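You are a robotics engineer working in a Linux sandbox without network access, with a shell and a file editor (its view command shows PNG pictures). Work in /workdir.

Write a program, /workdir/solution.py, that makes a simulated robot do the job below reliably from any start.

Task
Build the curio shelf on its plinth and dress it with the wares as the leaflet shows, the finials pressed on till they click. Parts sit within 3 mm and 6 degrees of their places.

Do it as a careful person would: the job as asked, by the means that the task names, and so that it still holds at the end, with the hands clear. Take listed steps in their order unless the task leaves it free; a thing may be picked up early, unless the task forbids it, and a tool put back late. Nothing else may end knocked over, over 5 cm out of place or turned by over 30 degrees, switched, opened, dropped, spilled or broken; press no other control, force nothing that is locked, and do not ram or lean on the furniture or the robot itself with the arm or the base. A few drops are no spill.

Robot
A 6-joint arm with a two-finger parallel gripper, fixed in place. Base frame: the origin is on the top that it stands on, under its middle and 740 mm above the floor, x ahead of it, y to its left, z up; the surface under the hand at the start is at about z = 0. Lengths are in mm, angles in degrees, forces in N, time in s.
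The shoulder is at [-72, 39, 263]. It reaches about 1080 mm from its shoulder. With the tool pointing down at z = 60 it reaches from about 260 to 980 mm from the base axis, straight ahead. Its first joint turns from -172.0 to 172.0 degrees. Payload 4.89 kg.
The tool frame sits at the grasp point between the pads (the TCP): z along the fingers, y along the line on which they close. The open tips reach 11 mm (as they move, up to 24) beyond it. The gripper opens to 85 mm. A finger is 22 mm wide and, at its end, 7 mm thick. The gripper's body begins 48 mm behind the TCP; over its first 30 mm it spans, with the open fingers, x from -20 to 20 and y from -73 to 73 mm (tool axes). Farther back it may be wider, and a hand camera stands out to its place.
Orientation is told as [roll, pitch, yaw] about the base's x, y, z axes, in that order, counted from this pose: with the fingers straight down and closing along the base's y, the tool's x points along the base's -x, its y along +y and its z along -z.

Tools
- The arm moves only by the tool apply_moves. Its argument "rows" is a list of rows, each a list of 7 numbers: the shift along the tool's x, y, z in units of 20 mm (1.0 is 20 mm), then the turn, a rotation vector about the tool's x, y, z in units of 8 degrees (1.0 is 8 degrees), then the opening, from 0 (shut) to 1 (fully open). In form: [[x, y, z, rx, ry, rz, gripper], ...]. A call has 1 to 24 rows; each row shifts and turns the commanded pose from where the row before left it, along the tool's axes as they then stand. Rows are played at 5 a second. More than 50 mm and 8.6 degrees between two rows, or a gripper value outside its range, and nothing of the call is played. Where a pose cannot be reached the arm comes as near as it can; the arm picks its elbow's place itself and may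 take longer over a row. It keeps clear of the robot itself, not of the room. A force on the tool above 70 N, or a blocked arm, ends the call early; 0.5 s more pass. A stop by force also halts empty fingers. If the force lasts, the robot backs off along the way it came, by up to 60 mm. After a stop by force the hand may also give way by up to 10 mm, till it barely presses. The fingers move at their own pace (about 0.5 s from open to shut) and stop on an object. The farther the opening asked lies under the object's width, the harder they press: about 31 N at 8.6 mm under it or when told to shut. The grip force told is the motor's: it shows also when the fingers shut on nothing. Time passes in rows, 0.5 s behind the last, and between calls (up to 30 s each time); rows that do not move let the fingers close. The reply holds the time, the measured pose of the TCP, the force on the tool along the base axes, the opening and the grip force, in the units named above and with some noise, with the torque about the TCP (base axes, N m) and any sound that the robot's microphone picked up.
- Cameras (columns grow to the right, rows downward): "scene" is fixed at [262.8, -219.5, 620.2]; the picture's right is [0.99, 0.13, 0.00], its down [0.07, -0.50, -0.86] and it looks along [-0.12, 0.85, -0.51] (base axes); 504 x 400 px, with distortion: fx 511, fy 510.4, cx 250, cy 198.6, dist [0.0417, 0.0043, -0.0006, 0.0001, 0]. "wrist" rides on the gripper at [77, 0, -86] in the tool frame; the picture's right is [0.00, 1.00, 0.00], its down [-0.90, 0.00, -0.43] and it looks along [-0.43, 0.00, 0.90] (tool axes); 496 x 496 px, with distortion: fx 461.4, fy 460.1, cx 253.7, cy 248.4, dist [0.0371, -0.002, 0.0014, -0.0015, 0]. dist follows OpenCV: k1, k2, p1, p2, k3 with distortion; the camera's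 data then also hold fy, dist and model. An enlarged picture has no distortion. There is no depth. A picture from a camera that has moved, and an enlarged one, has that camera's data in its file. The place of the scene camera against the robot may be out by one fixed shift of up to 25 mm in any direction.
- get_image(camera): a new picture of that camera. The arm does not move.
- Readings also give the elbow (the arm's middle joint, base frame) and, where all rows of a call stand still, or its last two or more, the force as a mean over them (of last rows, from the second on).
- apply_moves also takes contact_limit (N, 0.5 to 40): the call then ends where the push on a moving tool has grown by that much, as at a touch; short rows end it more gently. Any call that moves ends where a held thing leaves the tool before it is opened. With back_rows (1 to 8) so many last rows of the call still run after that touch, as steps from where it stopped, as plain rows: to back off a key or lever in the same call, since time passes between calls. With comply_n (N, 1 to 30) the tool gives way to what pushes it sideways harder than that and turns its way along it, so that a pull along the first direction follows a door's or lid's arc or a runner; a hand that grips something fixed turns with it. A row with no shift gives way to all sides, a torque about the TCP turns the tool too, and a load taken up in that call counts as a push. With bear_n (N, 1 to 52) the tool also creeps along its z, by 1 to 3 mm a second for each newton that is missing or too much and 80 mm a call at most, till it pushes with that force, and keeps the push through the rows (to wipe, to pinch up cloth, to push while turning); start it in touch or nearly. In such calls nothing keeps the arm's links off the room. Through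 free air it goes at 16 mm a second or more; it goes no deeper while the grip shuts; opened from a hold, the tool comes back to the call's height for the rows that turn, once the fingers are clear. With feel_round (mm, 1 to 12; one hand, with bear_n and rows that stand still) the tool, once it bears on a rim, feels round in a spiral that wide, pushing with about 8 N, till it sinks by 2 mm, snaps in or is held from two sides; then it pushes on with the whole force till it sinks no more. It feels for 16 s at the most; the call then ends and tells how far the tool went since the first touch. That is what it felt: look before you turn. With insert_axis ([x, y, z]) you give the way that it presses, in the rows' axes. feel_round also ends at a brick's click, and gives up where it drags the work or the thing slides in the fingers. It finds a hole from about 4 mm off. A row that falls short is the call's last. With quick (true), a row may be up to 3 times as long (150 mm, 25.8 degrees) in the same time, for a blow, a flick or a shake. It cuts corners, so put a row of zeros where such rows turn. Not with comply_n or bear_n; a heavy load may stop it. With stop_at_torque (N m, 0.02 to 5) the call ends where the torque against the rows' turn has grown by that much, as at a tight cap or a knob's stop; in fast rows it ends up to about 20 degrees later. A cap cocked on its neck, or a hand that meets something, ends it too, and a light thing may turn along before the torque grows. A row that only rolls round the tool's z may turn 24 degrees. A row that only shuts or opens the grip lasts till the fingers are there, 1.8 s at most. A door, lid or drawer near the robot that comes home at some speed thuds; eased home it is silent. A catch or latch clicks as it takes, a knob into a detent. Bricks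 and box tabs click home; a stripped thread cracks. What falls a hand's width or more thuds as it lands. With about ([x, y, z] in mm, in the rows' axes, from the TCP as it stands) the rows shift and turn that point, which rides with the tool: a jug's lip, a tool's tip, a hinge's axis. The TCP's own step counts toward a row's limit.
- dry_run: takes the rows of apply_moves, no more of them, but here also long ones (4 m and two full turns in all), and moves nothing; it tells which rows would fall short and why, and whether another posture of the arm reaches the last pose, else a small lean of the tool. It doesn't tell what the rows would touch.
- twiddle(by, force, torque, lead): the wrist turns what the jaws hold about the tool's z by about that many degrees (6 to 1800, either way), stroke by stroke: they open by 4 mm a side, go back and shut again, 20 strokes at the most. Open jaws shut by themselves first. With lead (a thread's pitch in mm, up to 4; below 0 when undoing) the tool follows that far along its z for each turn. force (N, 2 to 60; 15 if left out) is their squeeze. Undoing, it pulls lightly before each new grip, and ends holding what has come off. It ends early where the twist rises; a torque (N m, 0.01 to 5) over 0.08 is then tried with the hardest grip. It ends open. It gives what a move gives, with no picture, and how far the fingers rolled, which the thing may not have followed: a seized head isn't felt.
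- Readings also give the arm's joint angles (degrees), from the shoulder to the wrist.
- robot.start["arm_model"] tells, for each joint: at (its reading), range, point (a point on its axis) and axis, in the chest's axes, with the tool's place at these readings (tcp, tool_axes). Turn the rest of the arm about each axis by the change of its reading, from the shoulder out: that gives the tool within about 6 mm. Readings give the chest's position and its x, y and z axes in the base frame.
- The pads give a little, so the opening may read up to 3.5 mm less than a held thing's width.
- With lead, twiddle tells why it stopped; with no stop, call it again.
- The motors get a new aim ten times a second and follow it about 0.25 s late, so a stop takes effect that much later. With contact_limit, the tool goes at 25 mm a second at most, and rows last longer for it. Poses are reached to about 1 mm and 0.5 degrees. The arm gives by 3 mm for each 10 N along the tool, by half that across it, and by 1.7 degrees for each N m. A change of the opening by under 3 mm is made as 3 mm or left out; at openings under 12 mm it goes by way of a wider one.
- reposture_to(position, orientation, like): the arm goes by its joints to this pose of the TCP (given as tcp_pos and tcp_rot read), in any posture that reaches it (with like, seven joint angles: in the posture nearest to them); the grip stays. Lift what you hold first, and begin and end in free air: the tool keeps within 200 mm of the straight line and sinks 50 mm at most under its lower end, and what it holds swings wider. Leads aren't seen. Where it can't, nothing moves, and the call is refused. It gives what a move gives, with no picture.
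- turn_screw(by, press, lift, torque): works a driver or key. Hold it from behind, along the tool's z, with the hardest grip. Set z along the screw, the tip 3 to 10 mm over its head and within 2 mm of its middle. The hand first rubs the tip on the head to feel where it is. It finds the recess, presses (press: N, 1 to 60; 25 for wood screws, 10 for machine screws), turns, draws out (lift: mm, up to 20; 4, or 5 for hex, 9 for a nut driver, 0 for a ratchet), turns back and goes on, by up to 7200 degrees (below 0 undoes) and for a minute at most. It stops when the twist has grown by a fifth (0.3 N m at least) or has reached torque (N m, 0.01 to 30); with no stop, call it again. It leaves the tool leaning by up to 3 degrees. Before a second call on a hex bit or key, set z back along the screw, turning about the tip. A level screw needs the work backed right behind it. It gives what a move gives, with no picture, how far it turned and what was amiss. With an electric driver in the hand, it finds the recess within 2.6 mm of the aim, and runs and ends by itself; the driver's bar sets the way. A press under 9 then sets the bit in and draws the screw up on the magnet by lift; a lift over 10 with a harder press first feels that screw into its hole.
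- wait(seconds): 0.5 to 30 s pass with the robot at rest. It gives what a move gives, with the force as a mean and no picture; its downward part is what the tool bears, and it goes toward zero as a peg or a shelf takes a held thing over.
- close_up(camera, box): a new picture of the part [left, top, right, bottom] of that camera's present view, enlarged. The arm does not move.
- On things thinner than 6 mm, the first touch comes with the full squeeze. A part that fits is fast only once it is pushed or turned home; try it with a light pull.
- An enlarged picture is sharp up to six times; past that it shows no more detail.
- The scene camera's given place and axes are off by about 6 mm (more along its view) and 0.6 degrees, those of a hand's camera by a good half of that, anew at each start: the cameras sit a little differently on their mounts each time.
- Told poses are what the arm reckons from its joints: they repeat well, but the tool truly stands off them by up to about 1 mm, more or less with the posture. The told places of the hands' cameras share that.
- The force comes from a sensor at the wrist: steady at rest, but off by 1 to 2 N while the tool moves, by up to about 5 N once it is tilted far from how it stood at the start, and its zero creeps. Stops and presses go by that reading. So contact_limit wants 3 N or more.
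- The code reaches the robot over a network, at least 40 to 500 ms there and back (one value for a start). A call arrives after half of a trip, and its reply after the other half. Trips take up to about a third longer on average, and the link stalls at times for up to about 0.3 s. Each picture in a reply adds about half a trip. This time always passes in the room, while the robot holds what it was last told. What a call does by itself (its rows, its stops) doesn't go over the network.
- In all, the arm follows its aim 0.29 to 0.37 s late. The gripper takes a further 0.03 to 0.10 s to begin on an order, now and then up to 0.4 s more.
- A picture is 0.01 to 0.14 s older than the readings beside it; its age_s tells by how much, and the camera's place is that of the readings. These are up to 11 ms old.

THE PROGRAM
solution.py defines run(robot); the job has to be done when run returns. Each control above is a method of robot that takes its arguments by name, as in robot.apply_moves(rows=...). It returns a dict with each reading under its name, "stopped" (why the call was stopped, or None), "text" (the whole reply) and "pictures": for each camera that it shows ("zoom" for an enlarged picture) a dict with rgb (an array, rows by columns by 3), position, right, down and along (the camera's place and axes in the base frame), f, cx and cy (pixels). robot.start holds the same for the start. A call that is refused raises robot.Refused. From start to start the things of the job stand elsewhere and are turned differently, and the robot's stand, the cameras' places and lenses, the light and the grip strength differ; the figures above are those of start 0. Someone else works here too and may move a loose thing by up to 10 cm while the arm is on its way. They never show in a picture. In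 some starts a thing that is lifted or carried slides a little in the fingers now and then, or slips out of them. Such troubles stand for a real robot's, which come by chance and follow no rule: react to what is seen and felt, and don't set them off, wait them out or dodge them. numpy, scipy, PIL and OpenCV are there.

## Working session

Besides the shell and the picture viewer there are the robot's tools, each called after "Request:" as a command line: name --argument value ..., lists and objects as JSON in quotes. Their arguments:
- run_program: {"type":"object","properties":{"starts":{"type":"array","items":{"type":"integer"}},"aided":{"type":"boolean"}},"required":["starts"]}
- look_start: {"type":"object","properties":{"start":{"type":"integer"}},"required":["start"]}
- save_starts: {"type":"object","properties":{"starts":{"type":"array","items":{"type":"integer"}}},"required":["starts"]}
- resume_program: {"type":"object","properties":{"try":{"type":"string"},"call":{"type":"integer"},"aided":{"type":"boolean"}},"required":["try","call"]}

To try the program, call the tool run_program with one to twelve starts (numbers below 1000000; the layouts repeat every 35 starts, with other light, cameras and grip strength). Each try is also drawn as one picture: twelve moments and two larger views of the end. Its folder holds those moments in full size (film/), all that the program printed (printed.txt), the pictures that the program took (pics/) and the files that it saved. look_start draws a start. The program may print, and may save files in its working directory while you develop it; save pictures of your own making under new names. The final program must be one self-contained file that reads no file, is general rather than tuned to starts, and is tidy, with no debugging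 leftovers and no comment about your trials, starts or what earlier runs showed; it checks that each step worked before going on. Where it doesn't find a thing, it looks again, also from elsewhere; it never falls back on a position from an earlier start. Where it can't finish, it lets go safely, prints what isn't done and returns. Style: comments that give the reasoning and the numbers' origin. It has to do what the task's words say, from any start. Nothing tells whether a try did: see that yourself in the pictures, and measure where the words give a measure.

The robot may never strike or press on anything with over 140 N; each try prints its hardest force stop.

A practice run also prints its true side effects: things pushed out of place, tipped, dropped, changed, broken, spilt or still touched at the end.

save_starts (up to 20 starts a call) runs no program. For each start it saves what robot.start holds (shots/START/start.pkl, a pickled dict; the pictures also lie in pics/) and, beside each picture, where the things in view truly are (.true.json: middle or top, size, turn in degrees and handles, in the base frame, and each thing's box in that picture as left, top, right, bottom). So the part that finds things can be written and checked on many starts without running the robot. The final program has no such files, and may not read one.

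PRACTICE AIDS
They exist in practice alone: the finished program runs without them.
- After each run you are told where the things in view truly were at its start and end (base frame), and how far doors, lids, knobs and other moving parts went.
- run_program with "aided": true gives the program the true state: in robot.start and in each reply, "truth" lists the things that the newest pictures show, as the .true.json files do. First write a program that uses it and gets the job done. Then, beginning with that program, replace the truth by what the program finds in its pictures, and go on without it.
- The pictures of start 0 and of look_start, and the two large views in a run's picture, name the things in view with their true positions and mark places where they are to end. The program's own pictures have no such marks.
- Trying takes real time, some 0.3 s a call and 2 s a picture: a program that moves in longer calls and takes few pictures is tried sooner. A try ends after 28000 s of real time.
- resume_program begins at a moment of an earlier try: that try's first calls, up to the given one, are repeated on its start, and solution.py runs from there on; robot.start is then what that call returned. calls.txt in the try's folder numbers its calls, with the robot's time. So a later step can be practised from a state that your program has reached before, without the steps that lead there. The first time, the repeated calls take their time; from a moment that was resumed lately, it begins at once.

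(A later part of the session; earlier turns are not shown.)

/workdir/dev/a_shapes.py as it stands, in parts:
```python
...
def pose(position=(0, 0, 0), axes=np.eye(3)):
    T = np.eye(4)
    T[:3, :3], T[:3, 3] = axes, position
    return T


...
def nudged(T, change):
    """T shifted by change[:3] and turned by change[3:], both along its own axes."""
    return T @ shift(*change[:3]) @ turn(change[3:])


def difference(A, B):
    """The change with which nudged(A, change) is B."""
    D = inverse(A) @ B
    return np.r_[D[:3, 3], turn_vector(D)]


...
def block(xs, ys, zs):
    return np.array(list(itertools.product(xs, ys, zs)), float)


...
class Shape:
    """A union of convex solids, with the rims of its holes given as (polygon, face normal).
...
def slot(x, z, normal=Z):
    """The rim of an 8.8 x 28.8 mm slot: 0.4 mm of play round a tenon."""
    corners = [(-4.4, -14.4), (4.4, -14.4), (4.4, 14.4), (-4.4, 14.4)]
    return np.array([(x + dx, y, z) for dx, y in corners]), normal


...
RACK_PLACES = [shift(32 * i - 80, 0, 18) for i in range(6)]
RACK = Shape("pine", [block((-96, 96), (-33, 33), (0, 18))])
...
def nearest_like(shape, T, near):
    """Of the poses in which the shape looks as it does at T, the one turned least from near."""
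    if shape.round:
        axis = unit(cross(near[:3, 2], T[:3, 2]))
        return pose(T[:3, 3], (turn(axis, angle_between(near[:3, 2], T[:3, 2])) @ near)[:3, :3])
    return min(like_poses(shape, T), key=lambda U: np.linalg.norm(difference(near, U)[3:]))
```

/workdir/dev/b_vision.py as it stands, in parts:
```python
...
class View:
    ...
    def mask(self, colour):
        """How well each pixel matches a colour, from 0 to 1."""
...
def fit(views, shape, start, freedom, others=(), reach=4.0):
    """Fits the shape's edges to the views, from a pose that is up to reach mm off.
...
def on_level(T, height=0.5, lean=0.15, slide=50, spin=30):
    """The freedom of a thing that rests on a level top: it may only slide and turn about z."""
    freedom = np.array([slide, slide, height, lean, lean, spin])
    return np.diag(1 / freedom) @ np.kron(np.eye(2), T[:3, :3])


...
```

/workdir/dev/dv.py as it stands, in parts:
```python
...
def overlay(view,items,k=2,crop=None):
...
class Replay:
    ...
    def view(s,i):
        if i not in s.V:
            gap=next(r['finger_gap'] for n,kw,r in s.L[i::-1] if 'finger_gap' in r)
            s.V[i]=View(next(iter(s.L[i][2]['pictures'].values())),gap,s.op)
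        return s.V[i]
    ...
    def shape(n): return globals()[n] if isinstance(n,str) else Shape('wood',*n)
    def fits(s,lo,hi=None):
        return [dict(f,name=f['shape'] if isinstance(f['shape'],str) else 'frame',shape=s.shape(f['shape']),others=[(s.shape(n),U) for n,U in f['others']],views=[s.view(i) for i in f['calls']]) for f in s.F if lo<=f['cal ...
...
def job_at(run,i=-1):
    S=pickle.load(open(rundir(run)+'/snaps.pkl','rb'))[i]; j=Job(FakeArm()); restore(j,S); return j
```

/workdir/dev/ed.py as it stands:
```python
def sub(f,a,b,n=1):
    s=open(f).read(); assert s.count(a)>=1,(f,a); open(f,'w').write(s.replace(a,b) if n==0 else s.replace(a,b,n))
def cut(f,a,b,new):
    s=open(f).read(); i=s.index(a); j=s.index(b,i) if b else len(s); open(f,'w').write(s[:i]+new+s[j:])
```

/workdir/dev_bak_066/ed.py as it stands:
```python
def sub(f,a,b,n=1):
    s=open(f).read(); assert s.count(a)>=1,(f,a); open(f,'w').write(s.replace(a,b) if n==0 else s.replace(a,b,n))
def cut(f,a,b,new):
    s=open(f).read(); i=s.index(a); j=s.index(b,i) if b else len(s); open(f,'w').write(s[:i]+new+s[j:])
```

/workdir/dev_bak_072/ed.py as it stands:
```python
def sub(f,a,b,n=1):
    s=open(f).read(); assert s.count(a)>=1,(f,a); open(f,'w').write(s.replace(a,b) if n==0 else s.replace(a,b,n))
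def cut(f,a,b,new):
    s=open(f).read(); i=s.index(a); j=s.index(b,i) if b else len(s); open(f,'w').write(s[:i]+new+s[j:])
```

View /workdir/v/a.png

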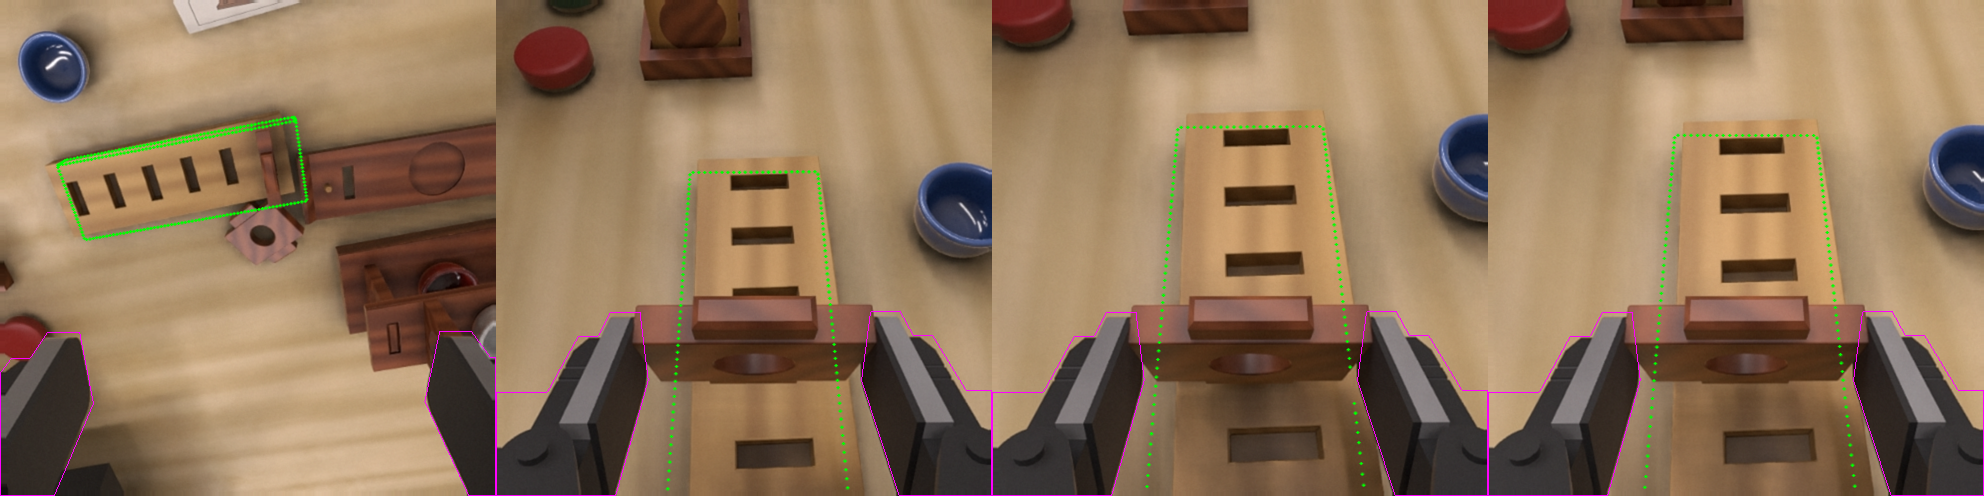

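```bash
cd /workdir/dev; sed -n 95,330p a_shapes.py
```

```text
    """How far a point lies within an outline, seen from above."""
    return cv2.pointPolygonTest(outline.astype(np.float32), np.asarray(point)[:2].tolist(), True)


# ------------------------------------------------------------------------------------------------
# Shapes of the parts (sizes measured in close pictures of the kit)
# ------------------------------------------------------------------------------------------------

SMOOTH, CREASE, RIM = 0, 1, 2       # an edge shows only in outline / always / as the rim of a hole


def block(xs, ys, zs):
    return np.array(list(itertools.product(xs, ys, zs)), float)


def ring(radius, z, count=32):
    a = np.arange(count) * 2 * np.pi / count
    return np.column_stack([radius * np.cos(a), radius * np.sin(a), np.full(count, float(z))])


def turned(*profile):
    """A convex solid of revolution about z, from (radius, z) pairs."""
    return np.vstack([ring(r, z) for r, z in profile])


def tube(*stations):
    """A chain of convex pieces along (x, z, radius) stations in the plane y = 0."""
    S = np.array(stations, float)
    along = unit(np.gradient(S[:, :2], axis=0))
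    rings = [np.array([x, 0, z]) + ring(r, 0, 12)[:, :2] @ np.array([[-dz, 0, dx], [0, 1, 0]])
             for (x, z, r), (dx, dz) in zip(S, along)]
    return [np.vstack(pair) for pair in zip(rings, rings[1:])]


def surface_points(solid, spacing):
    """Points all over a convex solid's faces, about spacing mm apart."""
    points = [solid]
    for a, b, c in solid[ConvexHull(solid).simplices]:
        count = int(max(map(np.linalg.norm, (b - a, c - a, c - b))) * 1.5 / spacing) + 2
        s, t = np.mgrid[0:1:count * 1j, 0:1:count * 1j].reshape(2, -1, 1)
        points.append((a + s * (b - a) + t * (c - a))[(s + t)[:, 0] < 1.001])
    points = np.vstack(points)
    return points[np.unique((points / spacing).round(), axis=0, return_index=True)[1]]


class Shape:
    """A union of convex solids, with the rims of its holes given as (polygon, face normal).

    It keeps points along all edges, about 3 mm apart, which are what is fitted to pictures.
    """

    def __init__(self, colour, solids, rims=()):
        self.colour, self.solids, self.rims = colour, solids, list(rims)
        self.round = all(np.allclose(s.mean(0)[:2], 0) and len(s) % 32 == 0 for s in solids)
        hulls = [ConvexHull(s) for s in solids]
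        self.planes = [np.unique(h.equations.round(5), axis=0) for h in hulls]
        self.corners = np.vstack(solids)
        self.low, self.high = self.corners.min(0), self.corners.max(0)
        self.middle = (self.low + self.high) / 2
        self.radius = np.linalg.norm(self.corners - self.middle, axis=1).max()

        rows = []
        for index, hull in enumerate(hulls):
            own = np.vstack([self._edge_points(*edge) for edge in self._hull_edges(hull)])
            others = self.planes[:index] + self.planes[index + 1:]
            rows.append(own[self.depth(own[:, :3], others) < -0.05])    # seams are no edges
        for polygon, normal in self.rims:
            for a, b in zip(polygon, np.roll(polygon, -1, axis=0)):
                away = unit((a + b) / 2 - polygon.mean(0))
                rows.append(self._edge_points(a, b, normal, normal, away, RIM))
        rows = np.vstack(rows)
        self.point, self.step, self.face1, self.face2, self.inward = np.split(rows[:, :15], 5, 1)
        self.kind = rows[:, 15].astype(int)

        # Points well inside, for colour checks.
        inside = np.random.default_rng(0).uniform(self.low, self.high, (4000, 3))
        self.core = inside[self.depth(inside) > 1.5][:150]

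    def skin(self):
        return np.vstack([surface_points(solid, 8) for solid in self.solids])

    @staticmethod
    def _hull_edges(hull):
        for i, (corners, neighbours) in enumerate(zip(hull.simplices, hull.neighbors)):
            for opposite, j in enumerate(neighbours):
                n1, n2 = hull.equations[i, :3], hull.equations[j, :3]
                if i < j and n1 @ n2 < 0.9999:
                    a, b = hull.points[np.delete(corners, opposite)]
                    # Faces under 55 degrees apart (chamfers) are shaded too much alike to show.
                    yield a, b, n1, n2, -unit(n1 + n2), CREASE if n1 @ n2 < 0.57 else SMOOTH

    @staticmethod
    def _edge_points(a, b, face1, face2, inward, kind):
        count = max(1, round(np.linalg.norm(b - a) / 3))
        points = a + (np.arange(count)[:, None] + 0.5) / count * (b - a)
        rest = np.r_[(b - a) / count, face1, face2, inward, kind]
        return np.column_stack([points, np.tile(rest, (count, 1))])

    def depth(self, points, planes=None):
        """How far points lie inside the shape; negative outside."""
        depth = np.full(len(points), -np.inf)
        for p in self.planes if planes is None else planes:
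            depth = np.maximum(depth, -(p[:, :3] @ points.T + p[:, 3:]).max(0))
        return depth

    def facing(self, eye):
        """How squarely the two faces at each edge point are seen from the eye, as cosines."""
        return (unit(eye - self.point) * (self.face1, self.face2)).sum(2)

    def edges_towards(self, eye):
        """Indices of the edge points that show from the eye."""
        facing1, facing2 = self.facing(eye)
        outline = (facing1 > 0) != (facing2 > 0)
        inner = (self.kind != SMOOTH) & (np.minimum(facing1, facing2) > 0.04)
        index = np.flatnonzero(outline | inner)
        return index[~self.hides(self.point[index], eye, -0.2)]

    def hides(self, points, eye, grow):
        """Which points the shape, grown by so many mm, hides from the eye."""
        hidden = np.zeros(len(points), bool)
        rays = eye - points
        t = np.clip(((self.middle - points) * rays).sum(1) / (rays ** 2).sum(1), 0, 1)
        near = np.linalg.norm(points + t[:, None] * rays - self.middle, axis=1) < self.radius + 5
        if near.any():
            for p in self.planes:
                height = points[near] @ p[:, :3].T + p[:, 3] - grow
                rate = rays[near] @ p[:, :3].T
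                t = -height / np.where(np.abs(rate) < 1e-9, 1e-9, rate)
                enters = np.where(rate < -1e-9, t, 0).max(1)
                leaves = np.where(rate >= -1e-9, t, 1).min(1)
                hidden[near] |= np.maximum(enters, 0) < np.minimum(leaves, 1)
        return hidden


def joined(pieces):
    """One wooden shape from (shape, pose) pairs."""
    return Shape("wood", [carry(T, solid) for shape, T in pieces for solid in shape.solids],
                 [(carry(T, rim), T[:3, :3] @ normal)
                  for shape, T in pieces for rim, normal in shape.rims])


def slot(x, z, normal=Z):
    """The rim of an 8.8 x 28.8 mm slot: 0.4 mm of play round a tenon."""
    corners = [(-4.4, -14.4), (4.4, -14.4), (4.4, 14.4), (-4.4, 14.4)]
    return np.array([(x + dx, y, z) for dx, y in corners]), normal


def recess(x, z, radius):
    return ring(radius, z) + x * X, Z


def upright(height, windows, radius):
    """Origin in the middle of the lower shoulder; a chamfered 9 mm tenon at either end."""
    def tenon(shoulder, way):
        return np.vstack([block((-4, 4), (-14, 14), (shoulder, shoulder + 7.5 * way)),
                          block((-2.5, 2.5), (-12.5, 12.5), (shoulder + 9 * way,))])
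    rims = [(ring(radius, 0)[:, [2, 0, 1]] + (5 * side, 0, z), side * X)
            for z in windows for side in (-1, 1)]
    body = block((-5, 5), (-29, 29), (0, height))
    return Shape("wood", [body, tenon(0, -1), tenon(height, 1)], rims)


def board(length, slots, recess_x, recess_radius=17, extras=()):
    """Origin in the middle of the underside."""
    rims = [slot(x, 10) for x in slots] + [slot(x, 0, -Z) for x in slots]
    body = block((-length / 2, length / 2), (-29, 29), (0, 10))
    return Shape("wood", [body, *extras], rims + [recess(recess_x, 10, recess_radius)])


def cup(colour):
    bowl = turned((12.3, 0), (17.3, 4.2), (20.6, 9), (22.1, 15), (22.5, 24))
    lip = turned((22.5, 23.5), (24, 25.8), (23.6, 27.3), (22.5, 28))
    return Shape(colour, [bowl, lip], [(ring(20.8, 28), Z), (ring(12.3, 0), -Z)])


PIN_X = 90              # the top board's pins for the finials
PIN_HEIGHT = 8
RECESS_DEPTH = 2.5
LID_SEAT = 40.5         # the lid's foot above the teapot's
PLINTH = Shape("wood", [block((-145, 145), (-42, 42), (1.3, 22))],
               [slot(x, 22) for x in (-120, 0, 120)] + [recess(x, 22, 17) for x in (-60, 62)])
NAME_PLATE = block(np.arange(-18, 19, 4), (-42,), (8, 11, 14))      # on the front, at -y
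SHORT, MEDIUM = upright(40, [20], 12), upright(60, [30], 18.5)
TALL, TALLEST = upright(90, [25, 65], 16), upright(110, [30.7, 79.3], 16.2)
LONG_BOARD = board(180, (-72, -44, 48, 72), 4)
SHORT_BOARD = board(130, (-49, -21, 47), 15)
TOP_BOARD = board(224, (-72, 72), 0, 22.5, [solid * (side, 1, 1) for side in (-1, 1) for solid in (
    np.vstack([block((102.5, 112), (-29, 29), (10,)), block((109, 112), (-29, 29), (18,))]),
    turned((3, 10), (3, 9 + PIN_HEIGHT), (2, 10 + PIN_HEIGHT)) + PIN_X * X)])
RED_CUP, WHITE_CUP, BLUE_CUP = cup("red"), cup("white"), cup("blue")
VASE = Shape("celadon", [
    turned((13.9, 0), (22, 30.2), (24.1, 48.3), (19.3, 61.2), (8.7, 68.4)),
    turned((8.7, 66), (8.9, 76.4)), turned((8.9, 76.4), (12, 80.2), (10.7, 81.5))],
    [(ring(8.9, 68.4), Z), (ring(10.7, 81.5), Z)])
TEAPOT = Shape("wood", [
    turned((19.8, 0), (26.3, 6), (30.7, 15), (31.9, 23), (30.7, 32), (27, 41), (21.6, 46.5)),
    *tube((-26.6, 38.7, 5.5), (-36, 43, 4.8), (-43.7, 41.3, 4.3), (-47.7, 33.6, 4),
          (-46.6, 24.2, 3.9), (-40.6, 16.5, 4), (-30.2, 13.1, 5.2)),
    *tube((26.4, 26.8, 13.7), (27.9, 33.3, 11.5), (31.7, 41.4, 7), (35.6, 47.5, 3.6))],
    [(ring(15, 46.5), Z), (ring(17.7, 48.6), Z), (ring(19.8, 0), -Z), (ring(15.9, 0), -Z)])
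LID = Shape("wood", [
    turned((13.6, 0), (13.6, 6.2)), turned((17, 6.2), (17.5, 7.5), (17, 9.2), (10, 13.2), (3, 15)),
    turned((2.7, 15), (4.7, 19.2), (4.9, 22.2), (3.6, 25.7), (1.5, 27.4))])
FINIAL = Shape("brass", [
    turned((7.5, 0), (7.5, 9), (4.8, 11.7)),
    turned((4.8, 11.7), (7.3, 15.8), (7.5, 18), (4.1, 22), (1, 23))],
    [(ring(3.2, 0), -Z)])
LEAFLET = Shape("print", [np.vstack([block((-210, 210), (0, 183), (0,)),      # it leans back
                                     block((-210, 210), (143,), (270,))])])
LEAFLET_FOOT = Shape("print", [block((-210, 210), (0, 40), (0, 4))])

# The rack holds the uprights 32 mm apart, in this order, with their shoulders 18 mm up.
RACK_ORDER = (TALLEST, TALL, MEDIUM, SHORT, MEDIUM, SHORT)
RACK_PLACES = [shift(32 * i - 80, 0, 18) for i in range(6)]
RACK = Shape("pine", [block((-96, 96), (-33, 33), (0, 18))])
FULL_RACK = joined(list(zip(RACK_ORDER, RACK_PLACES)))

BOARDS = (LONG_BOARD, SHORT_BOARD, TOP_BOARD)
UPRIGHTS = (SHORT, MEDIUM, TALL, TALLEST)
CUPS = (RED_CUP, WHITE_CUP, BLUE_CUP)
WARES = (*CUPS, VASE, TEAPOT, LID)


def lowest(shape, T):
    return carry(T, shape.corners)[:, 2].min()


def resting(shape, axis, degrees):
    """The pose of a shape that lies on the table over the origin, tipped over so far."""
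    T = turn(axis, degrees) @ shift(*-shape.middle)
    return shift(0, 0, -lowest(shape, T)) @ T


def tilts(shape):
    """The tilt at which a fallen part comes to lie, and one from which it rolls upright by itself.
```

```bash
cd /workdir/dev; sed -n 175,440p b_vision.py
```

```text
Fit = namedtuple("Fit", "pose support fill seen")

EDGE_CONTRAST = 0.22    # least step of the shading per pixel; grain and wood figure stay under it


def visible_edges(view, shape, T, others):
    """Indices of the shape's edge points that show in the view."""
    index = shape.edges_towards(carry(inverse(T), view.camera[:3, 3]))
    index = index[view.sample(view.usable, view.project(carry(T, shape.point[index]))[0]) > 0.99]
    for other, U in others:
        if len(index):
            eye = carry(inverse(U), view.camera[:3, 3])
            points = carry(inverse(U) @ T, shape.point[index])
            # Started 1.5 mm towards the eye, a ray doesn't count what the part merely touches.
            index = index[~other.hides(points + 1.5 * unit(eye - points), eye, 0.2)]
    return index


class EdgeSearch:
    """The steps of shading found across each of a shape's visible edges in one view."""

    def __init__(self, view, shape, T, others, reach):
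        self.view = view
        index = visible_edges(view, shape, T, others)
        self.points = shape.point[index]
        if not len(index):
            return
        self.pixels, depth = view.project(carry(T, self.points))
        step = view.project(carry(T, self.points + shape.step[index]))[0] - self.pixels
        inward = view.project(carry(T, self.points + shape.inward[index]))[0] - self.pixels
        self.scale = view.K[0, 0] / depth                                   # pixels per mm
        self.length = np.linalg.norm(step, axis=1) / self.scale
        along = unit(step)
        self.normals = along[:, ::-1] * (1, -1)
        self.normals *= np.where((self.normals * inward).sum(1) > 0, -1, 1)[:, None]

        half = int(np.clip(reach * np.median(self.scale), 3, 60)) + 3
        self.offsets = np.arange(-half, half + 1.0)
        lines = self.pixels[:, None] + self.offsets[:, None] * self.normals[:, None]
        shading = view.shading()
        profile = sum(view.sample(shading, lines + k * along[:, None]) for k in (-1.5, 0, 1.5)) / 3
        change = np.linalg.norm(np.gradient(profile, axis=1), axis=2)
        # The part's side of an edge can't be table, nor can the other side of a crease. Glaze
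        # and varnish mirror the table at a grazing angle, so the test is made 2 mm in, and not
        # on a face that is seen nearly edge-on.
        table, inset = view.mask("table"), np.maximum(2 * self.scale, 2)[:, None] * self.normals
        change_ok = 1 - view.sample(table, lines - inset[:, None])
        facing = shape.facing(carry(inverse(T), view.camera[:3, 3])).min(0)
        crease = (facing[index] > 0.3) & (shape.kind[index] == CREASE)
        change_ok[crease] *= 1 - view.sample(table, lines + inset[:, None] / 2)[crease]
        before, after = np.roll(change, 1, axis=1), np.roll(change, -1, axis=1)
        peak = (change >= before) & (change > after) & (change > EDGE_CONTRAST) & (change_ok > 0.3)
        peak &= view.sample(view.usable, lines) > 0.99
        peak[:, :2] = peak[:, -2:] = False
        self.strength = peak * np.sqrt(np.minimum(change, 2.0)) * change_ok
        self.places = self.offsets + 0.5 * (before - after) / np.minimum(
            before - 2 * change + after, -1e-6) * peak

    def misses(self, T, camera=None):
        """How many pixels each step lies from the model's edge at pose T."""
        moved = self.view.project(carry(T, self.points), camera)[0] - self.pixels
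        return self.places - (moved * self.normals).sum(1)[:, None]

    def best(self, T, spread):
        """For each edge point the likeliest step within about spread mm: its place and weight."""
        width = np.maximum(spread * self.scale, 0.8)[:, None]
        likely = self.strength / (1 + (self.misses(T) / width) ** 2) ** 2
        rows, pick = np.arange(len(likely)), likely.argmax(1)
        weight = likely[rows, pick] * self.length / np.maximum(width[:, 0], 1) ** 2
        return self.places[rows, pick], weight

    def residuals(self, T, places, camera=None):
        moved = self.view.project(carry(T, self.points), camera)[0] - self.pixels
        return (moved * self.normals).sum(1) - places

    def supported(self, T):
        """The length of edge with a step within 0.6 mm (1.3 pixels at least) of it."""
        close = np.abs(self.misses(T)) < np.maximum(0.6 * self.scale, 1.3)[:, None]
        return self.length[(close & (self.strength > 0)).any(1)].sum()


def linearised(function, count):
    """The value and the derivatives, at zero, of a function of count numbers."""
    now = function(np.zeros(count))
    return now, np.column_stack([(function(0.01 * e) - now) / 0.01 for e in np.eye(count)])


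def newton_step(residuals, count):
    now, jacobian = linearised(residuals, count)
    return -np.linalg.lstsq(jacobian, now, rcond=None)[0]


def coarse_fit(searches, start, whiten, reach):
    """The pose that lays the most edge on steps of shading, from a grid round start.

    A plain descent would settle on whatever edges lie nearest, such as those of a slot behind.
    """
    rates = [linearised(lambda change: s.residuals(nudged(start, change), 0), 6)[1]
             for s in searches]
    in_mm = np.vstack([r / s.scale[:, None] for r, s in zip(rates, searches)])
    # The grid runs along the three changes that the freedom allows and the pictures show most.
    shown, ways = eigh(in_mm.T @ in_mm / len(in_mm), whiten.T @ whiten)
    shown, ways = np.sqrt(np.maximum(shown[3:], 1e-9)), ways[:, 3:]
    spacing = max(0.5, reach / 13, 0.7 / max(np.median(s.scale) for s in searches))
    counts = (np.minimum(2.5 * shown, 0.8 * reach) / spacing).astype(int)
    grid = np.array(list(itertools.product(*(range(-n, n + 1) for n in counts)))) * spacing / shown
    score = -1.5 * (grid ** 2).sum(1)
    for s, rate in zip(searches, rates):
        every = slice(None, None, len(rate) // 150 + 1)
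        width = np.maximum(1.2 * spacing * s.scale[every], 1.2)[:, None, None]
        near = np.exp(-0.5 * ((s.places[every, None] - s.offsets[:, None]) / width) ** 2)
        evidence = (near * np.minimum(s.strength[every, None], 0.8)).max(2)
        evidence *= s.length[every, None] * every.step
        columns = (grid @ (rate[every] @ ways).T - s.offsets[0]).round().astype(int)
        score += evidence[np.arange(len(evidence)), columns.clip(0, len(s.offsets) - 1)].sum(1)
    return nudged(start, ways @ grid[score.argmax()]), spacing


def search_edges(views, shape, T, others, reach):
    searches = [EdgeSearch(view, shape, T, others, reach) for view in views]
    return [s for s in searches if len(s.points)]


def colour_fill(views, shape, T, others=()):
    """The share of the shape's body, as far as it is in sight, that has its colour."""
    right = total = 0.0
    points = carry(T, shape.core)
    for view in views:
        pixels = view.project(points)[0]
        seen = view.sample(view.usable, pixels)
        for other, U in others:
            eye = carry(inverse(U), view.camera[:3, 3])
            seen *= ~other.hides(carry(inverse(U), points), eye, 0)
        right += view.sample(view.body(shape), pixels) @ seen
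        total += seen.sum()
    return (right + 1) / (total + 1)


def fit(views, shape, start, freedom, others=(), reach=4.0):
    """Fits the shape's edges to the views, from a pose that is up to reach mm off.

    freedom tells how far the pose may stray from start along and about its own axes, as six
    standard deviations or as a 6 x 6 matrix that whitens the change. others are (shape, pose)
    pairs that may hide it.
    """
    whiten = np.diag(1 / np.asarray(freedom, float)) if np.ndim(freedom) == 1 else freedom
    searches = search_edges(views, shape, start, others, 1.2 * reach)
    if not searches:
        return Fit(start, 0.0, 0.0, 0.0)
    T, spacing = coarse_fit(searches, start, whiten, reach)
    for spreads in ([2 * spacing, 1.3 * spacing], [0.5, 0.3, 0.2]):
        searches = search_edges(views, shape, T, others, 1.5 * spreads[0] + 0.5)
        if not searches:
            return Fit(start, 0.0, 0.0, 0.0)
        for spread in np.repeat(spreads, 2):
            picks = [s.best(T, spread) for s in searches]

            def residuals(change):
                U = nudged(T, change)
                # Neighbouring points err together, so 10 mm of edge count as one measurement.
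                edges = [s.residuals(U, places) * np.sqrt(weight / 10)
                         for s, (places, weight) in zip(searches, picks)]
                return np.concatenate(edges + [whiten @ difference(start, U)])
            T = nudged(T, newton_step(residuals, 6))
    seen = sum(s.length.sum() for s in searches)
    support = sum(s.supported(T) for s in searches) / max(seen, 1)
    dbgfit(views,shape,start,whiten,others,reach,T)
    return Fit(T, support, colour_fill(views, shape, T, others), seen)


def on_level(T, height=0.5, lean=0.15, slide=50, spin=30):
    """The freedom of a thing that rests on a level top: it may only slide and turn about z."""
    freedom = np.array([slide, slide, height, lean, lean, spin])
    return np.diag(1 / freedom) @ np.kron(np.eye(2), T[:3, :3])


def in_fingers(shape, grip, slide):
    """The freedom of a held part: it slides and turns in the pads' plane, and hardly otherwise."""
    R, p = grip[:3, :3], grip[:3, 3]
    to_tool = np.block([[R, np.radians(np.cross(p, R.T).T)], [np.zeros((3, 3)), R]])
    # A bellied part can also roll sideways between the pads, and the teapot twist about its axis.
    roll = slide if shape in (VASE, TEAPOT, LID) else 0.8
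    twist = np.diag([1, 1, 1, 1, 1, 0.15 if shape is TEAPOT else 1])
    return np.diag(1 / np.array([slide, 0.8, slide, roll, 1.3 * slide, 0.8])) @ to_tool @ twist


def track(view, shape, T, freedom, others, rivals=(), enough=0.88):
    """Fits a shape that should be at pose T; freedom(slide) tells how it may have moved.

    Some changes hardly show, such as the distance of a cup seen from above. So a large one is
    believed only if a small one hasn't enough support, and it fits clearly better. rivals are
    poses still farther off.
    """
    best = fit([view], shape, T, freedom(1), others, 2.5)
    for starts, least in (([T], enough), (rivals, enough - 0.1)):
        if len(starts) and best.support < least:
            far = max((fit([view], shape, U, freedom(6), others, 10) for U in starts),
                      key=lambda found: found.support * min(found.seen, best.seen / 2))
            # On a small part a few millimetres of edge may show or fade by chance.
            best = far if far.support > best.support + max(0.1, 7 / max(best.seen, 20)) else best
    return best


def calibrate(optics, views, shape, T, others, reach):
    """Finds the error of the camera's mount, and the pose of a shape that all the views show.

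    In each view the shape may seem to lie up to reach mm off the pose T.
    """
    poses = [fit([view], shape, T, on_level(T, 3, 0.3), others, reach).pose for view in views]
    searches = [(s, s.best(U, 0.3)) for view, U in zip(views, poses)
                for s in search_edges([view], shape, U, others, 1.0)]
    start = flat(T)
    for spread in (None, None, None, 1.0, 0.6, 0.4, 0.3):
        if spread:
            searches = [(s, s.best(T, spread)) for s, _ in searches]

        def residuals(change):
            U, error = nudged(T, change[:6]), nudged(optics.mount_error, change[6:])
            edges = [s.residuals(U, places, s.view.told @ error) * np.sqrt(weight / 10)
                     for s, (places, weight) in searches]
            # The mount is said to be off by some 3.5 mm and 0.35 degrees.
            mount = difference(np.eye(4), error) / (3, 3, 3, 0.3, 0.3, 0.3)
            level = on_level(start, 0.3, 0.05) @ difference(start, U)
            return np.concatenate(edges + [mount, level])
        change = newton_step(residuals, 12)
        T, optics.mount_error = nudged(T, change[:6]), nudged(optics.mount_error, change[6:])
    optics.calibrated = True
    return T


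def candidates(views, shape, rest, centre, radius, yaws, others):
    """Yields likely poses within radius of centre, for a shape that rests as in the pose rest.

    Three level slices of the shape are slid over maps of where the views have its colour at
    those heights; its colour in a band round a slice counts against a place.
    """
    cell = 2.0 if shape.radius < 200 else 5.0
    corners = carry(rest, shape.corners)
    reach = int((np.hypot(*corners[:, :2].T).max() + 10) / cell) + 1
    cells = 2 * (int(radius / cell) + reach) + 1
    corner = np.asarray(centre[:2]) - cell * (cells // 2)
    grid = np.mgrid[-reach:reach + 1, -reach:reach + 1][::-1].reshape(2, -1).T * cell
    low, high = corners[:, 2].min(), min(corners[:, 2].max(), 90 + rest[2, 3])
    masks = [np.array([v.mask(shape.colour), v.mask("table"), v.usable]) * v.apart_from(others)
             for v in views]
    layers = []
    for z in low + (high - low) * np.array([0.2, 0.5, 0.8]):
        own, table, seen = sum(np.array([v.level(m, z, corner, cell, cells) for m in three])
                               for v, three in zip(views, masks))
        # Table seen through a place rules it out; another colour may only stand before it.
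        occupied = own / (own + 3 * table + 0.4 * np.maximum(seen - own - table, 0) + 0.02)
        points = carry(inverse(rest), np.column_stack([grid, np.full(len(grid), z)]))
        body = (shape.depth(points) > 0).reshape(2 * reach + 1, -1)
        if body.any():
            away = distance_transform_edt(~body) * cell
            band = (away > cell) & (away < 5 + 2 * cell)
            layers.append((occupied.astype(np.float32), body, band))
    body_area, band_area = (sum(layer[k].sum() for layer in layers) for k in (1, 2))
    best, best_yaw = -1.0, 0.0
    for yaw in yaws:
        spin = cv2.getRotationMatrix2D((reach, reach), -float(yaw), 1)
        score = 0
        for occupied, body, band in layers:
            kernel = (body / body_area - 0.7 * band / band_area).astype(np.float32)
            score += cv2.matchTemplate(occupied, cv2.warpAffine(kernel, spin, kernel.shape),
                                       cv2.TM_CCORR)
```

```bash
cd /workdir/dev; export OMP_NUM_THREADS=1; cat > t98.py <<'E'
from dv import *
RK=Shape("pine", [block((-96, 96), (-33, 33), (0, 18))],[slot(T[0,3],18) for T in RACK_PLACES])
R=Replay('073_start197')
j=job_at('073_start197',-1); ims=[]
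for i in (720,722,740,844,846):
    f=R.fits(i)[0]; v=R.view(i); others=[(f['shape'],f['T'])]+[o for o in f['others'] if o[0] is not RACK]
    T=j.rack.pose
    for reach in (10,20):
        g=fit([v],RK,T,on_level(T),others,reach); print(i,reach,difference(T,g.pose),g[1:])
    ims.append(overlay(v,[(RK,g.pose)]+others[:1],k=1))
cv2.imwrite('../v/a.png',np.hstack(ims[:4]))
for run in ('073_start198','073_start200','073_start203'):
    R=Replay(run); j=job_at(run,0); T=j.rack.pose
    for f in R.F:
        if f['shape'] in ('SHORT','MEDIUM','TALL','TALLEST') and len(f['calls'])==1 and abs(f['T'][2,3]-18)<1 and R.L[f['call']][0]=='get_image':
            f=R.fits(f['call'])[0]; others=[(f['shape'],f['T'])]+[o for o in f['others'] if o[0] is not RACK]
            g=fit(f['views'],RK,T,on_level(T),others,20)
            d=min((difference(g.pose@P,nearest_like(f['shape'],f['T'],g.pose@P)) for P in RACK_PLACES),key=lambda d:np.linalg.norm(d[:2]))
            print(run,f['call'],f['name'],d,np.array(g[1:]))
E
python3 t98.py; grep -n "stand\b" d_world.py e_job.py
```

```text
d_world.py:19:        self.stand = None       # an upright's place in the rack
d_world.py:144:    stand beyond the other two; next to the robot, whose own links need the room, there is none.
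d_world.py:288:            # Right of -92 degrees the stand's post is in the forearm's way.
d_world.py:349:        # Things of the same size and colour may stand about; they were there before.
d_world.py:352:        if shape is FINIAL and T[2, 2] < -0.7:      # it can't stand on its dome
d_world.py:387:        places = [T for T in (part.pose, self.plinth.pose @ part.place, part.stand)
d_world.py:497:            part.pose = part.stand = self.rack.pose @ T
e_job.py:122:    # Low down a push tips nothing over; higher up the fingers can stand over plinth or rack.
e_job.py:245:        if part.shape in UPRIGHTS and is_upright(rest):     # a tenon is too thin to stand on
e_job.py:246:            return [like_poses(part.shape, part.stand)]
e_job.py:562:        if part.stand is not None and apart(part.pose, part.stand) < 10:
e_job.py:563:            part.stand = part.poseTraceback (most recent call last):
  File "/workdir/dev/t98.py", line 9, in <module>
    g=fit([v],RK,T,on_level(T),others,reach); print(i,reach,difference(T,g.pose),g[1:])
  File "b_vision.py", line 342, in fit
    return Fit(T, support, colour_fill(views, shape, T, others), seen)
                           ~~~~~~~~~~~^^^^^^^^^^^^^^^^^^^^^^^^^
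  File "b_vision.py", line 308, in colour_fill
    right += view.sample(view.body(shape), pixels) @ seen
                         ~~~~~~~~~^^^^^^^
  File "b_vision.py", line 142, in body
    own = self.mask("grey" if shape.colour == "white" else shape.colour)
  File "b_vision.py", line 135, in mask
    return self._cache[colour].astype(np.float32) / 255 * self.usable
           ~~~~~~~~~~~^^^^^^^^
KeyError: 'pine'
```

View /workdir/v/a.png

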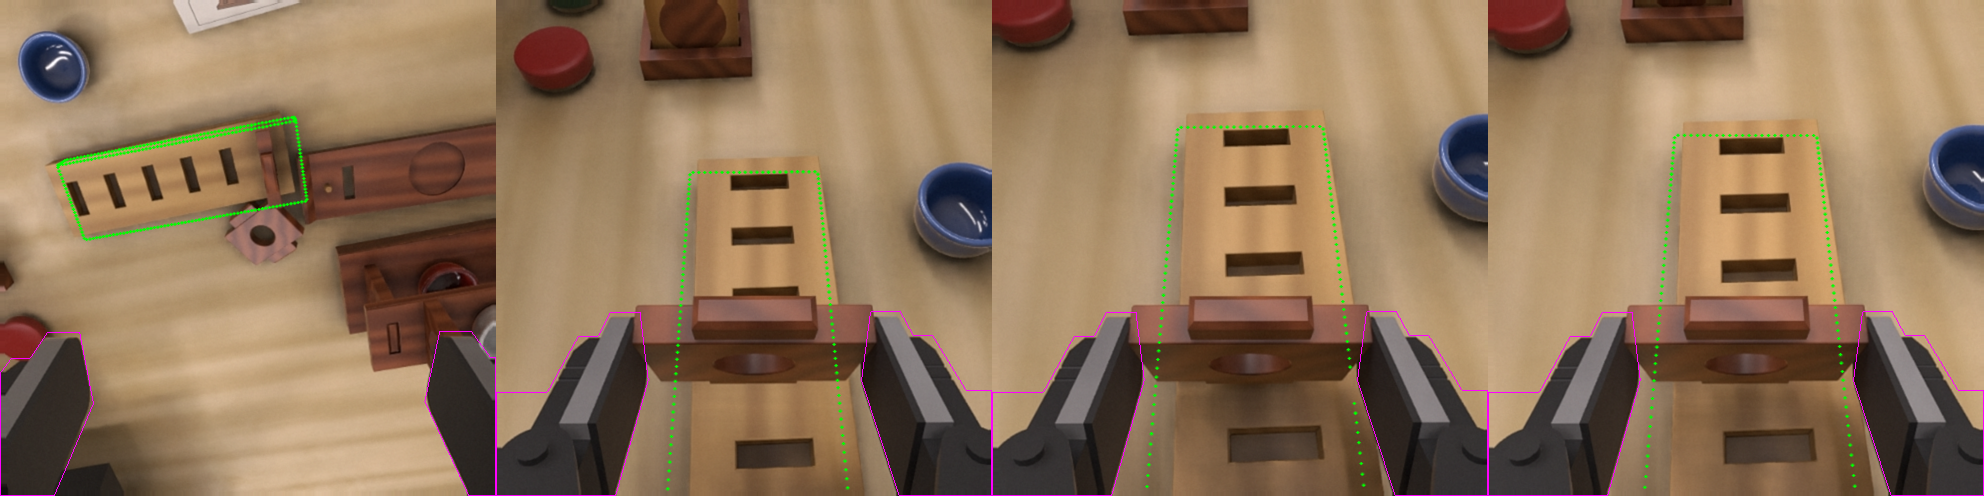

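```bash
cd /workdir/dev; export OMP_NUM_THREADS=1; sed -n 95,172p b_vision.py; python3 - <<'E'
from ed import *
sub('b_vision.py','''        table, inset = view.mask("table"), np.maximum(2 * self.scale, 2)[:, None] * self.normals
''','''        table = view.mask("table") * (shape.colour != "table")
        inset = np.maximum(2 * self.scale, 2)[:, None] * self.normals
''')
sub('t98.py','"pine"','"table"')
E
python3 t98.py
```

```text
        ahead = np.add.outer(H[2, 1] * np.arange(cells), H[2, 0] * np.arange(cells)) + H[2, 2] > 0
        flags = cv2.INTER_LINEAR | cv2.WARP_INVERSE_MAP
        return cv2.warpPerspective(image, H, (cells, cells), flags=flags) * ahead

    def chroma(self):
        """log(R/G), log(G/B) and log G. The 8 counts added keep grain in the dark from showing."""
        logs = np.log(cv2.GaussianBlur(self.rgb.astype(np.float32), (0, 0), 0.9) + 8)
        return logs[..., 0] - logs[..., 1], logs[..., 1] - logs[..., 2], logs[..., 1]

    def shading(self):
        """The picture on a square-root scale, where edges in light and in shade count alike."""
        return cv2.GaussianBlur(np.sqrt(self.rgb.astype(np.float32) + 4), (0, 0), 0.7)

    def mask(self, colour):
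        """How well each pixel matches a colour, from 0 to 1."""
        if not self._cache:
            red, yellow, light = self.chroma()
            # The table takes out the colour cast: it stands (0.14, 0.27) off grey, at hue 62.
            red, yellow = red - self.optics.table[0] + 0.14, yellow - self.optics.table[1] + 0.27
            hue, strength = np.degrees(np.arctan2(yellow, red)), np.hypot(red, yellow)
            redder = red - 0.14 - 0.35 * (yellow - 0.27)
            table = (ramp(np.abs(redder), 0.10, 0.05) * ramp(yellow, 0.08, 0.15)
                     * ramp(yellow, 0.62, 0.5))
            sure = table > 0.9
            bright = light - (np.median(light[sure]) if sure.sum() > 3000 else np.log(160))
            masks = dict(
                table=table * ramp(bright, -1.2, -0.9),
                wood=ramp(redder, 0.05, 0.12) * ramp(hue, 2, 9) * ramp(hue, 60, 52),
                red=ramp(np.abs(hue), 18, 11) * ramp(strength, 0.1, 0.25),
                blue=ramp(np.abs(hue + 115), 50, 35) * ramp(strength, 0.08, 0.16),
                celadon=ramp(np.abs((hue - 150 + 180) % 360 - 180), 55, 40)
                * ramp(strength, 0.07, 0.14),
                white=ramp(strength, 0.15, 0.09) * ramp(bright, -0.9, -0.6),
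                grey=ramp(strength, 0.2, 0.12) * ramp(bright, -1.7, -1.35),
                brass=ramp(np.abs(hue - 76), 18, 12) * ramp(strength, 0.48, 0.62))
            # Printed paper is white with marks all over it; walls are white too, but plain.
            marks = ramp(cv2.blur(light, (9, 9)) - light, 0.05, 0.12) * self.usable
            masks["print"] = (ramp(cv2.GaussianBlur(marks, (0, 0), 14), 0.03, 0.07) * (1 - table)
                              * ramp(cv2.GaussianBlur(masks["white"], (0, 0), 14), 0.25, 0.4))
            self._cache = {k: (m * 255).astype(np.uint8) for k, m in masks.items()}
        return self._cache[colour].astype(np.float32) / 255 * self.usable

    def body(self, shape):
        """The pixels that may show a shape.

        White glaze is dark grey in the shade, and red glaze is brown where it mirrors the table.
        """
        own = self.mask("grey" if shape.colour == "white" else shape.colour)
        return np.maximum(own, 0.6 * self.mask("wood")) if shape.colour == "red" else own


class Optics:
    """What is learnt about the hand camera in a run: its mount's error and the table's colour."""

    def __init__(self):
        self.mount_error = np.eye(4)
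        self.calibrated = False
        self.table = (0.14, 0.29)

    def learn_table(self, views, spot):
        """The table's is the commonest colour within 250 mm of a spot in the middle of the work."""
        patch = spot + block(*[np.arange(-250, 251, 6)] * 2, (0,))
        samples = []
        for view in views:
            pixels = view.project(patch)[0]
            colours = view.sample(np.dstack(view.chroma()[:2]), pixels)
            samples.append(colours[view.sample(view.usable, pixels) > 0.99])
        samples = np.vstack(samples)
        self.table = np.median(samples, axis=0)
        for _ in range(5):
            nearest = np.argsort(np.linalg.norm(samples - self.table, axis=1))[:len(samples) // 2]
            self.table = np.median(samples[nearest], axis=0)


# ------------------------------------------------------------------------------------------------
# Fitting shapes to pictures
# ------------------------------------------------------------------------------------------------

720 10 [-9.76  5.94 -0.08 -0.   -0.    2.15] (np.float64(0.6327071981250959), np.float32(0.7564997), np.float64(550.3682056558598))
720 20 [-9.77  5.59 -0.04  0.   -0.    2.02] (np.float64(0.6404290174789009), np.float32(0.7521048), np.float64(549.9758383539897))
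722 10 [-9.77  4.95 -0.14 -0.01 -0.    2.74] (np.float64(0.6252526796630616), np.float32(0.67087954), np.float64(550.7504993560959))
722 20 [-9.71  5.52 -0.12 -0.   -0.02  2.1 ] (np.float64(0.5646932986652726), np.float32(0.6757785), np.float64(553.3843592002656))
740 10 [-9.69  4.63 -0.1   0.   -0.02  1.59] (np.float64(0.5576492996258469), np.float32(0.684839), np.float64(559.9741908178728))
740 20 [-9.7   5.43 -0.1  -0.   -0.02  2.08] (np.float64(0.6043634488741444), np.float32(0.6913153), np.float64(559.2590808499251))
844 10 [-9.77  5.9  -0.16  0.   -0.01  2.05] (np.float64(0.5939021572941405), np.float32(0.7750833), np.float64(553.3860622516717))
844 20 [-9.72  5.23 -0.05  0.   -0.01  1.81] (np.float64(0.5541947945011164), np.float32(0.77521694), np.float64(553.2963249687307))
846 10 [-9.89  5.02 -0.11 -0.01 -0.    2.72] (np.float64(0.6080641478382642), np.float32(0.67726374), np.float64(550.9859816463813))
846 20 [-9.85  5.66 -0.13 -0.   -0.01  2.01] (np.float64(0.5577436591859016), np.float32(0.6968077), np.float64(550.9556704636161))
```

View /workdir/v/a.png

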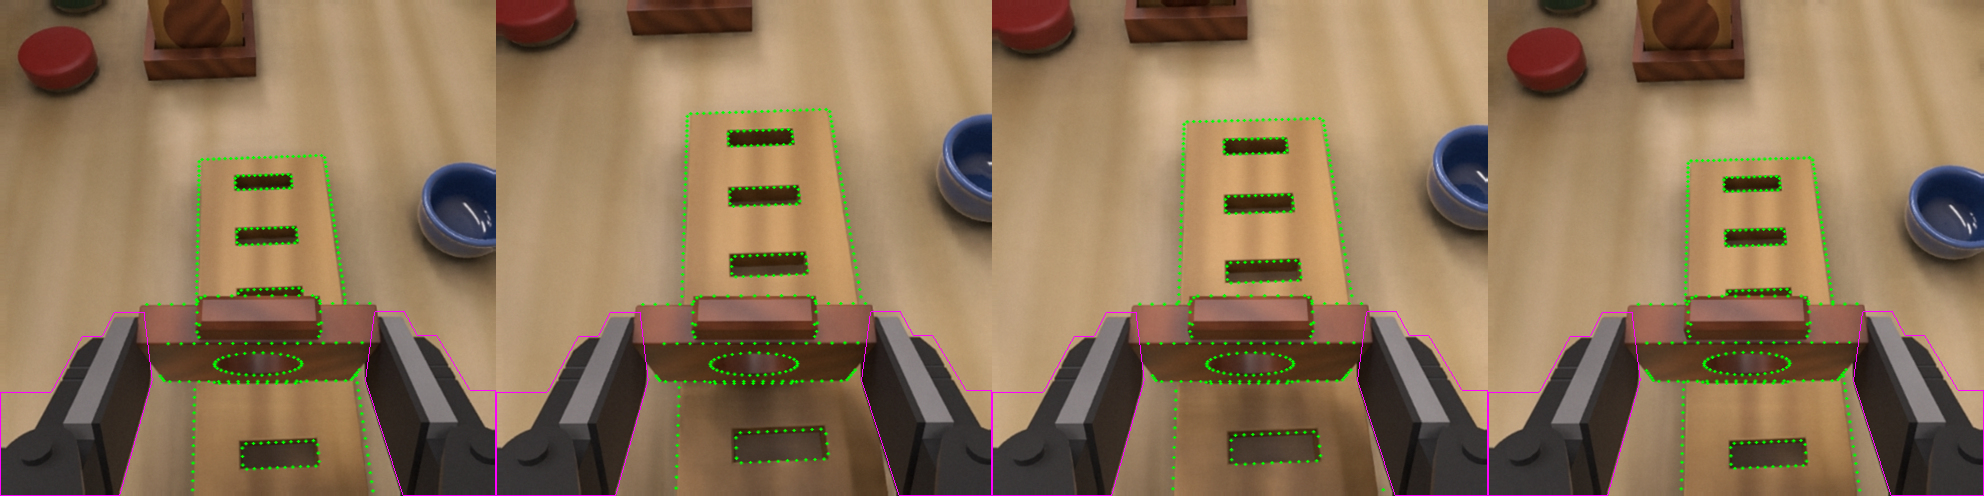

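```bash
cd /workdir/dev; export OMP_NUM_THREADS=1; cat > t98.py <<'E'
from dv import *
def mk(a,b,L,W):
    return Shape("table", [block((-L, L), (-W, W), (0, 18))],[(np.array([(T[0,3]+dx,y,18.) for dx,y in ((-a,-b),(a,-b),(a,b),(-a,b))]),Z) for T in RACK_PLACES])
R=Replay('073_start197')
j=job_at('073_start197',-1); T0=nudged(j.rack.pose,np.array([-9.8,5.4,0,0,0,2.1]))
data=[]
for i in (720,722,740,844,846):
    f=R.fits(i)[0]; data.append((R.view(i),[(f['shape'],f['T'])]+[o for o in f['others'] if o[0] is not RACK]))
def sc(*p):
    RK=mk(*p); G=[fit([v],RK,T0,on_level(T0),o,4) for v,o in data]
    D=np.array([difference(T0,g.pose) for g in G])
    print(p,round(np.mean([g.support for g in G]),3),D.mean(0),D.std(0)[[0,1,5]])
for a in (4.4,4.7,5,5.3): sc(a,15,96,33)
for b in (14.4,14.7,15.3,15.6): sc(4.8,b,96,33)
for W in (31,32,34,35): sc(4.8,15,96,W)
for L in (94,95,97,98): sc(4.8,15,L,32)
E
python3 t98.py
```

```text
(4.4, 15, 96, 33) 0.592 [ 0.05  0.48 -0.11 -0.   -0.02 -0.  ] [0.05 0.12 0.03]
(4.7, 15, 96, 33) 0.692 [-0.35  0.42 -0.34 -0.01 -0.07  0.01] [0.04 0.14 0.03]
(5, 15, 96, 33) 0.7 [-0.44  0.3  -0.43 -0.   -0.07 -0.1 ] [0.11 0.23 0.19]
(5.3, 15, 96, 33) 0.543 [-0.1   0.26 -0.42 -0.01 -0.05 -0.03] [0.13 0.27 0.15]
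(4.8, 14.4, 96, 33) 0.715 [-0.45  0.03 -0.43 -0.   -0.08 -0.08] [0.06 0.72 0.09]
(4.8, 14.7, 96, 33) 0.703 [-0.44  0.15 -0.42 -0.   -0.08 -0.07] [0.06 0.25 0.13]
(4.8, 15.3, 96, 33) 0.77 [-0.45  0.55 -0.44  0.   -0.09 -0.34] [0.06 0.17 0.12]
(4.8, 15.6, 96, 33) 0.782 [-0.44  0.71 -0.43  0.   -0.09 -0.4 ] [0.05 0.09 0.04]
(4.8, 15, 96, 31) 0.765 [-0.38  0.01 -0.3   0.01 -0.09 -0.53] [0.05 0.14 0.03]
(4.8, 15, 96, 32) 0.976 [-0.52 -0.29 -0.54 -0.01 -0.09 -0.27] [0.09 0.06 0.03]
(4.8, 15, 96, 34) 0.68 [-0.42 -1.64 -0.36 -0.   -0.09 -0.34] [0.05 1.69 0.1 ]
(4.8, 15, 96, 35) 0.637 [-0.43 -2.25 -0.37  0.   -0.09 -0.35] [0.06 2.49 0.07]
(4.8, 15, 94, 32) 0.873 [-0.5  -0.3  -0.48 -0.01 -0.07 -0.26] [0.08 0.07 0.03]
(4.8, 15, 95, 32) 0.971 [-0.49 -0.3  -0.44 -0.01 -0.05 -0.25] [0.08 0.07 0.03]
(4.8, 15, 97, 32) 0.87 [-0.51 -0.29 -0.5  -0.01 -0.07 -0.26] [0.09 0.07 0.03]
(4.8, 15, 98, 32) 0.866 [-0.5  -0.29 -0.49 -0.01 -0.07 -0.26] [0.09 0.07 0.03]
```

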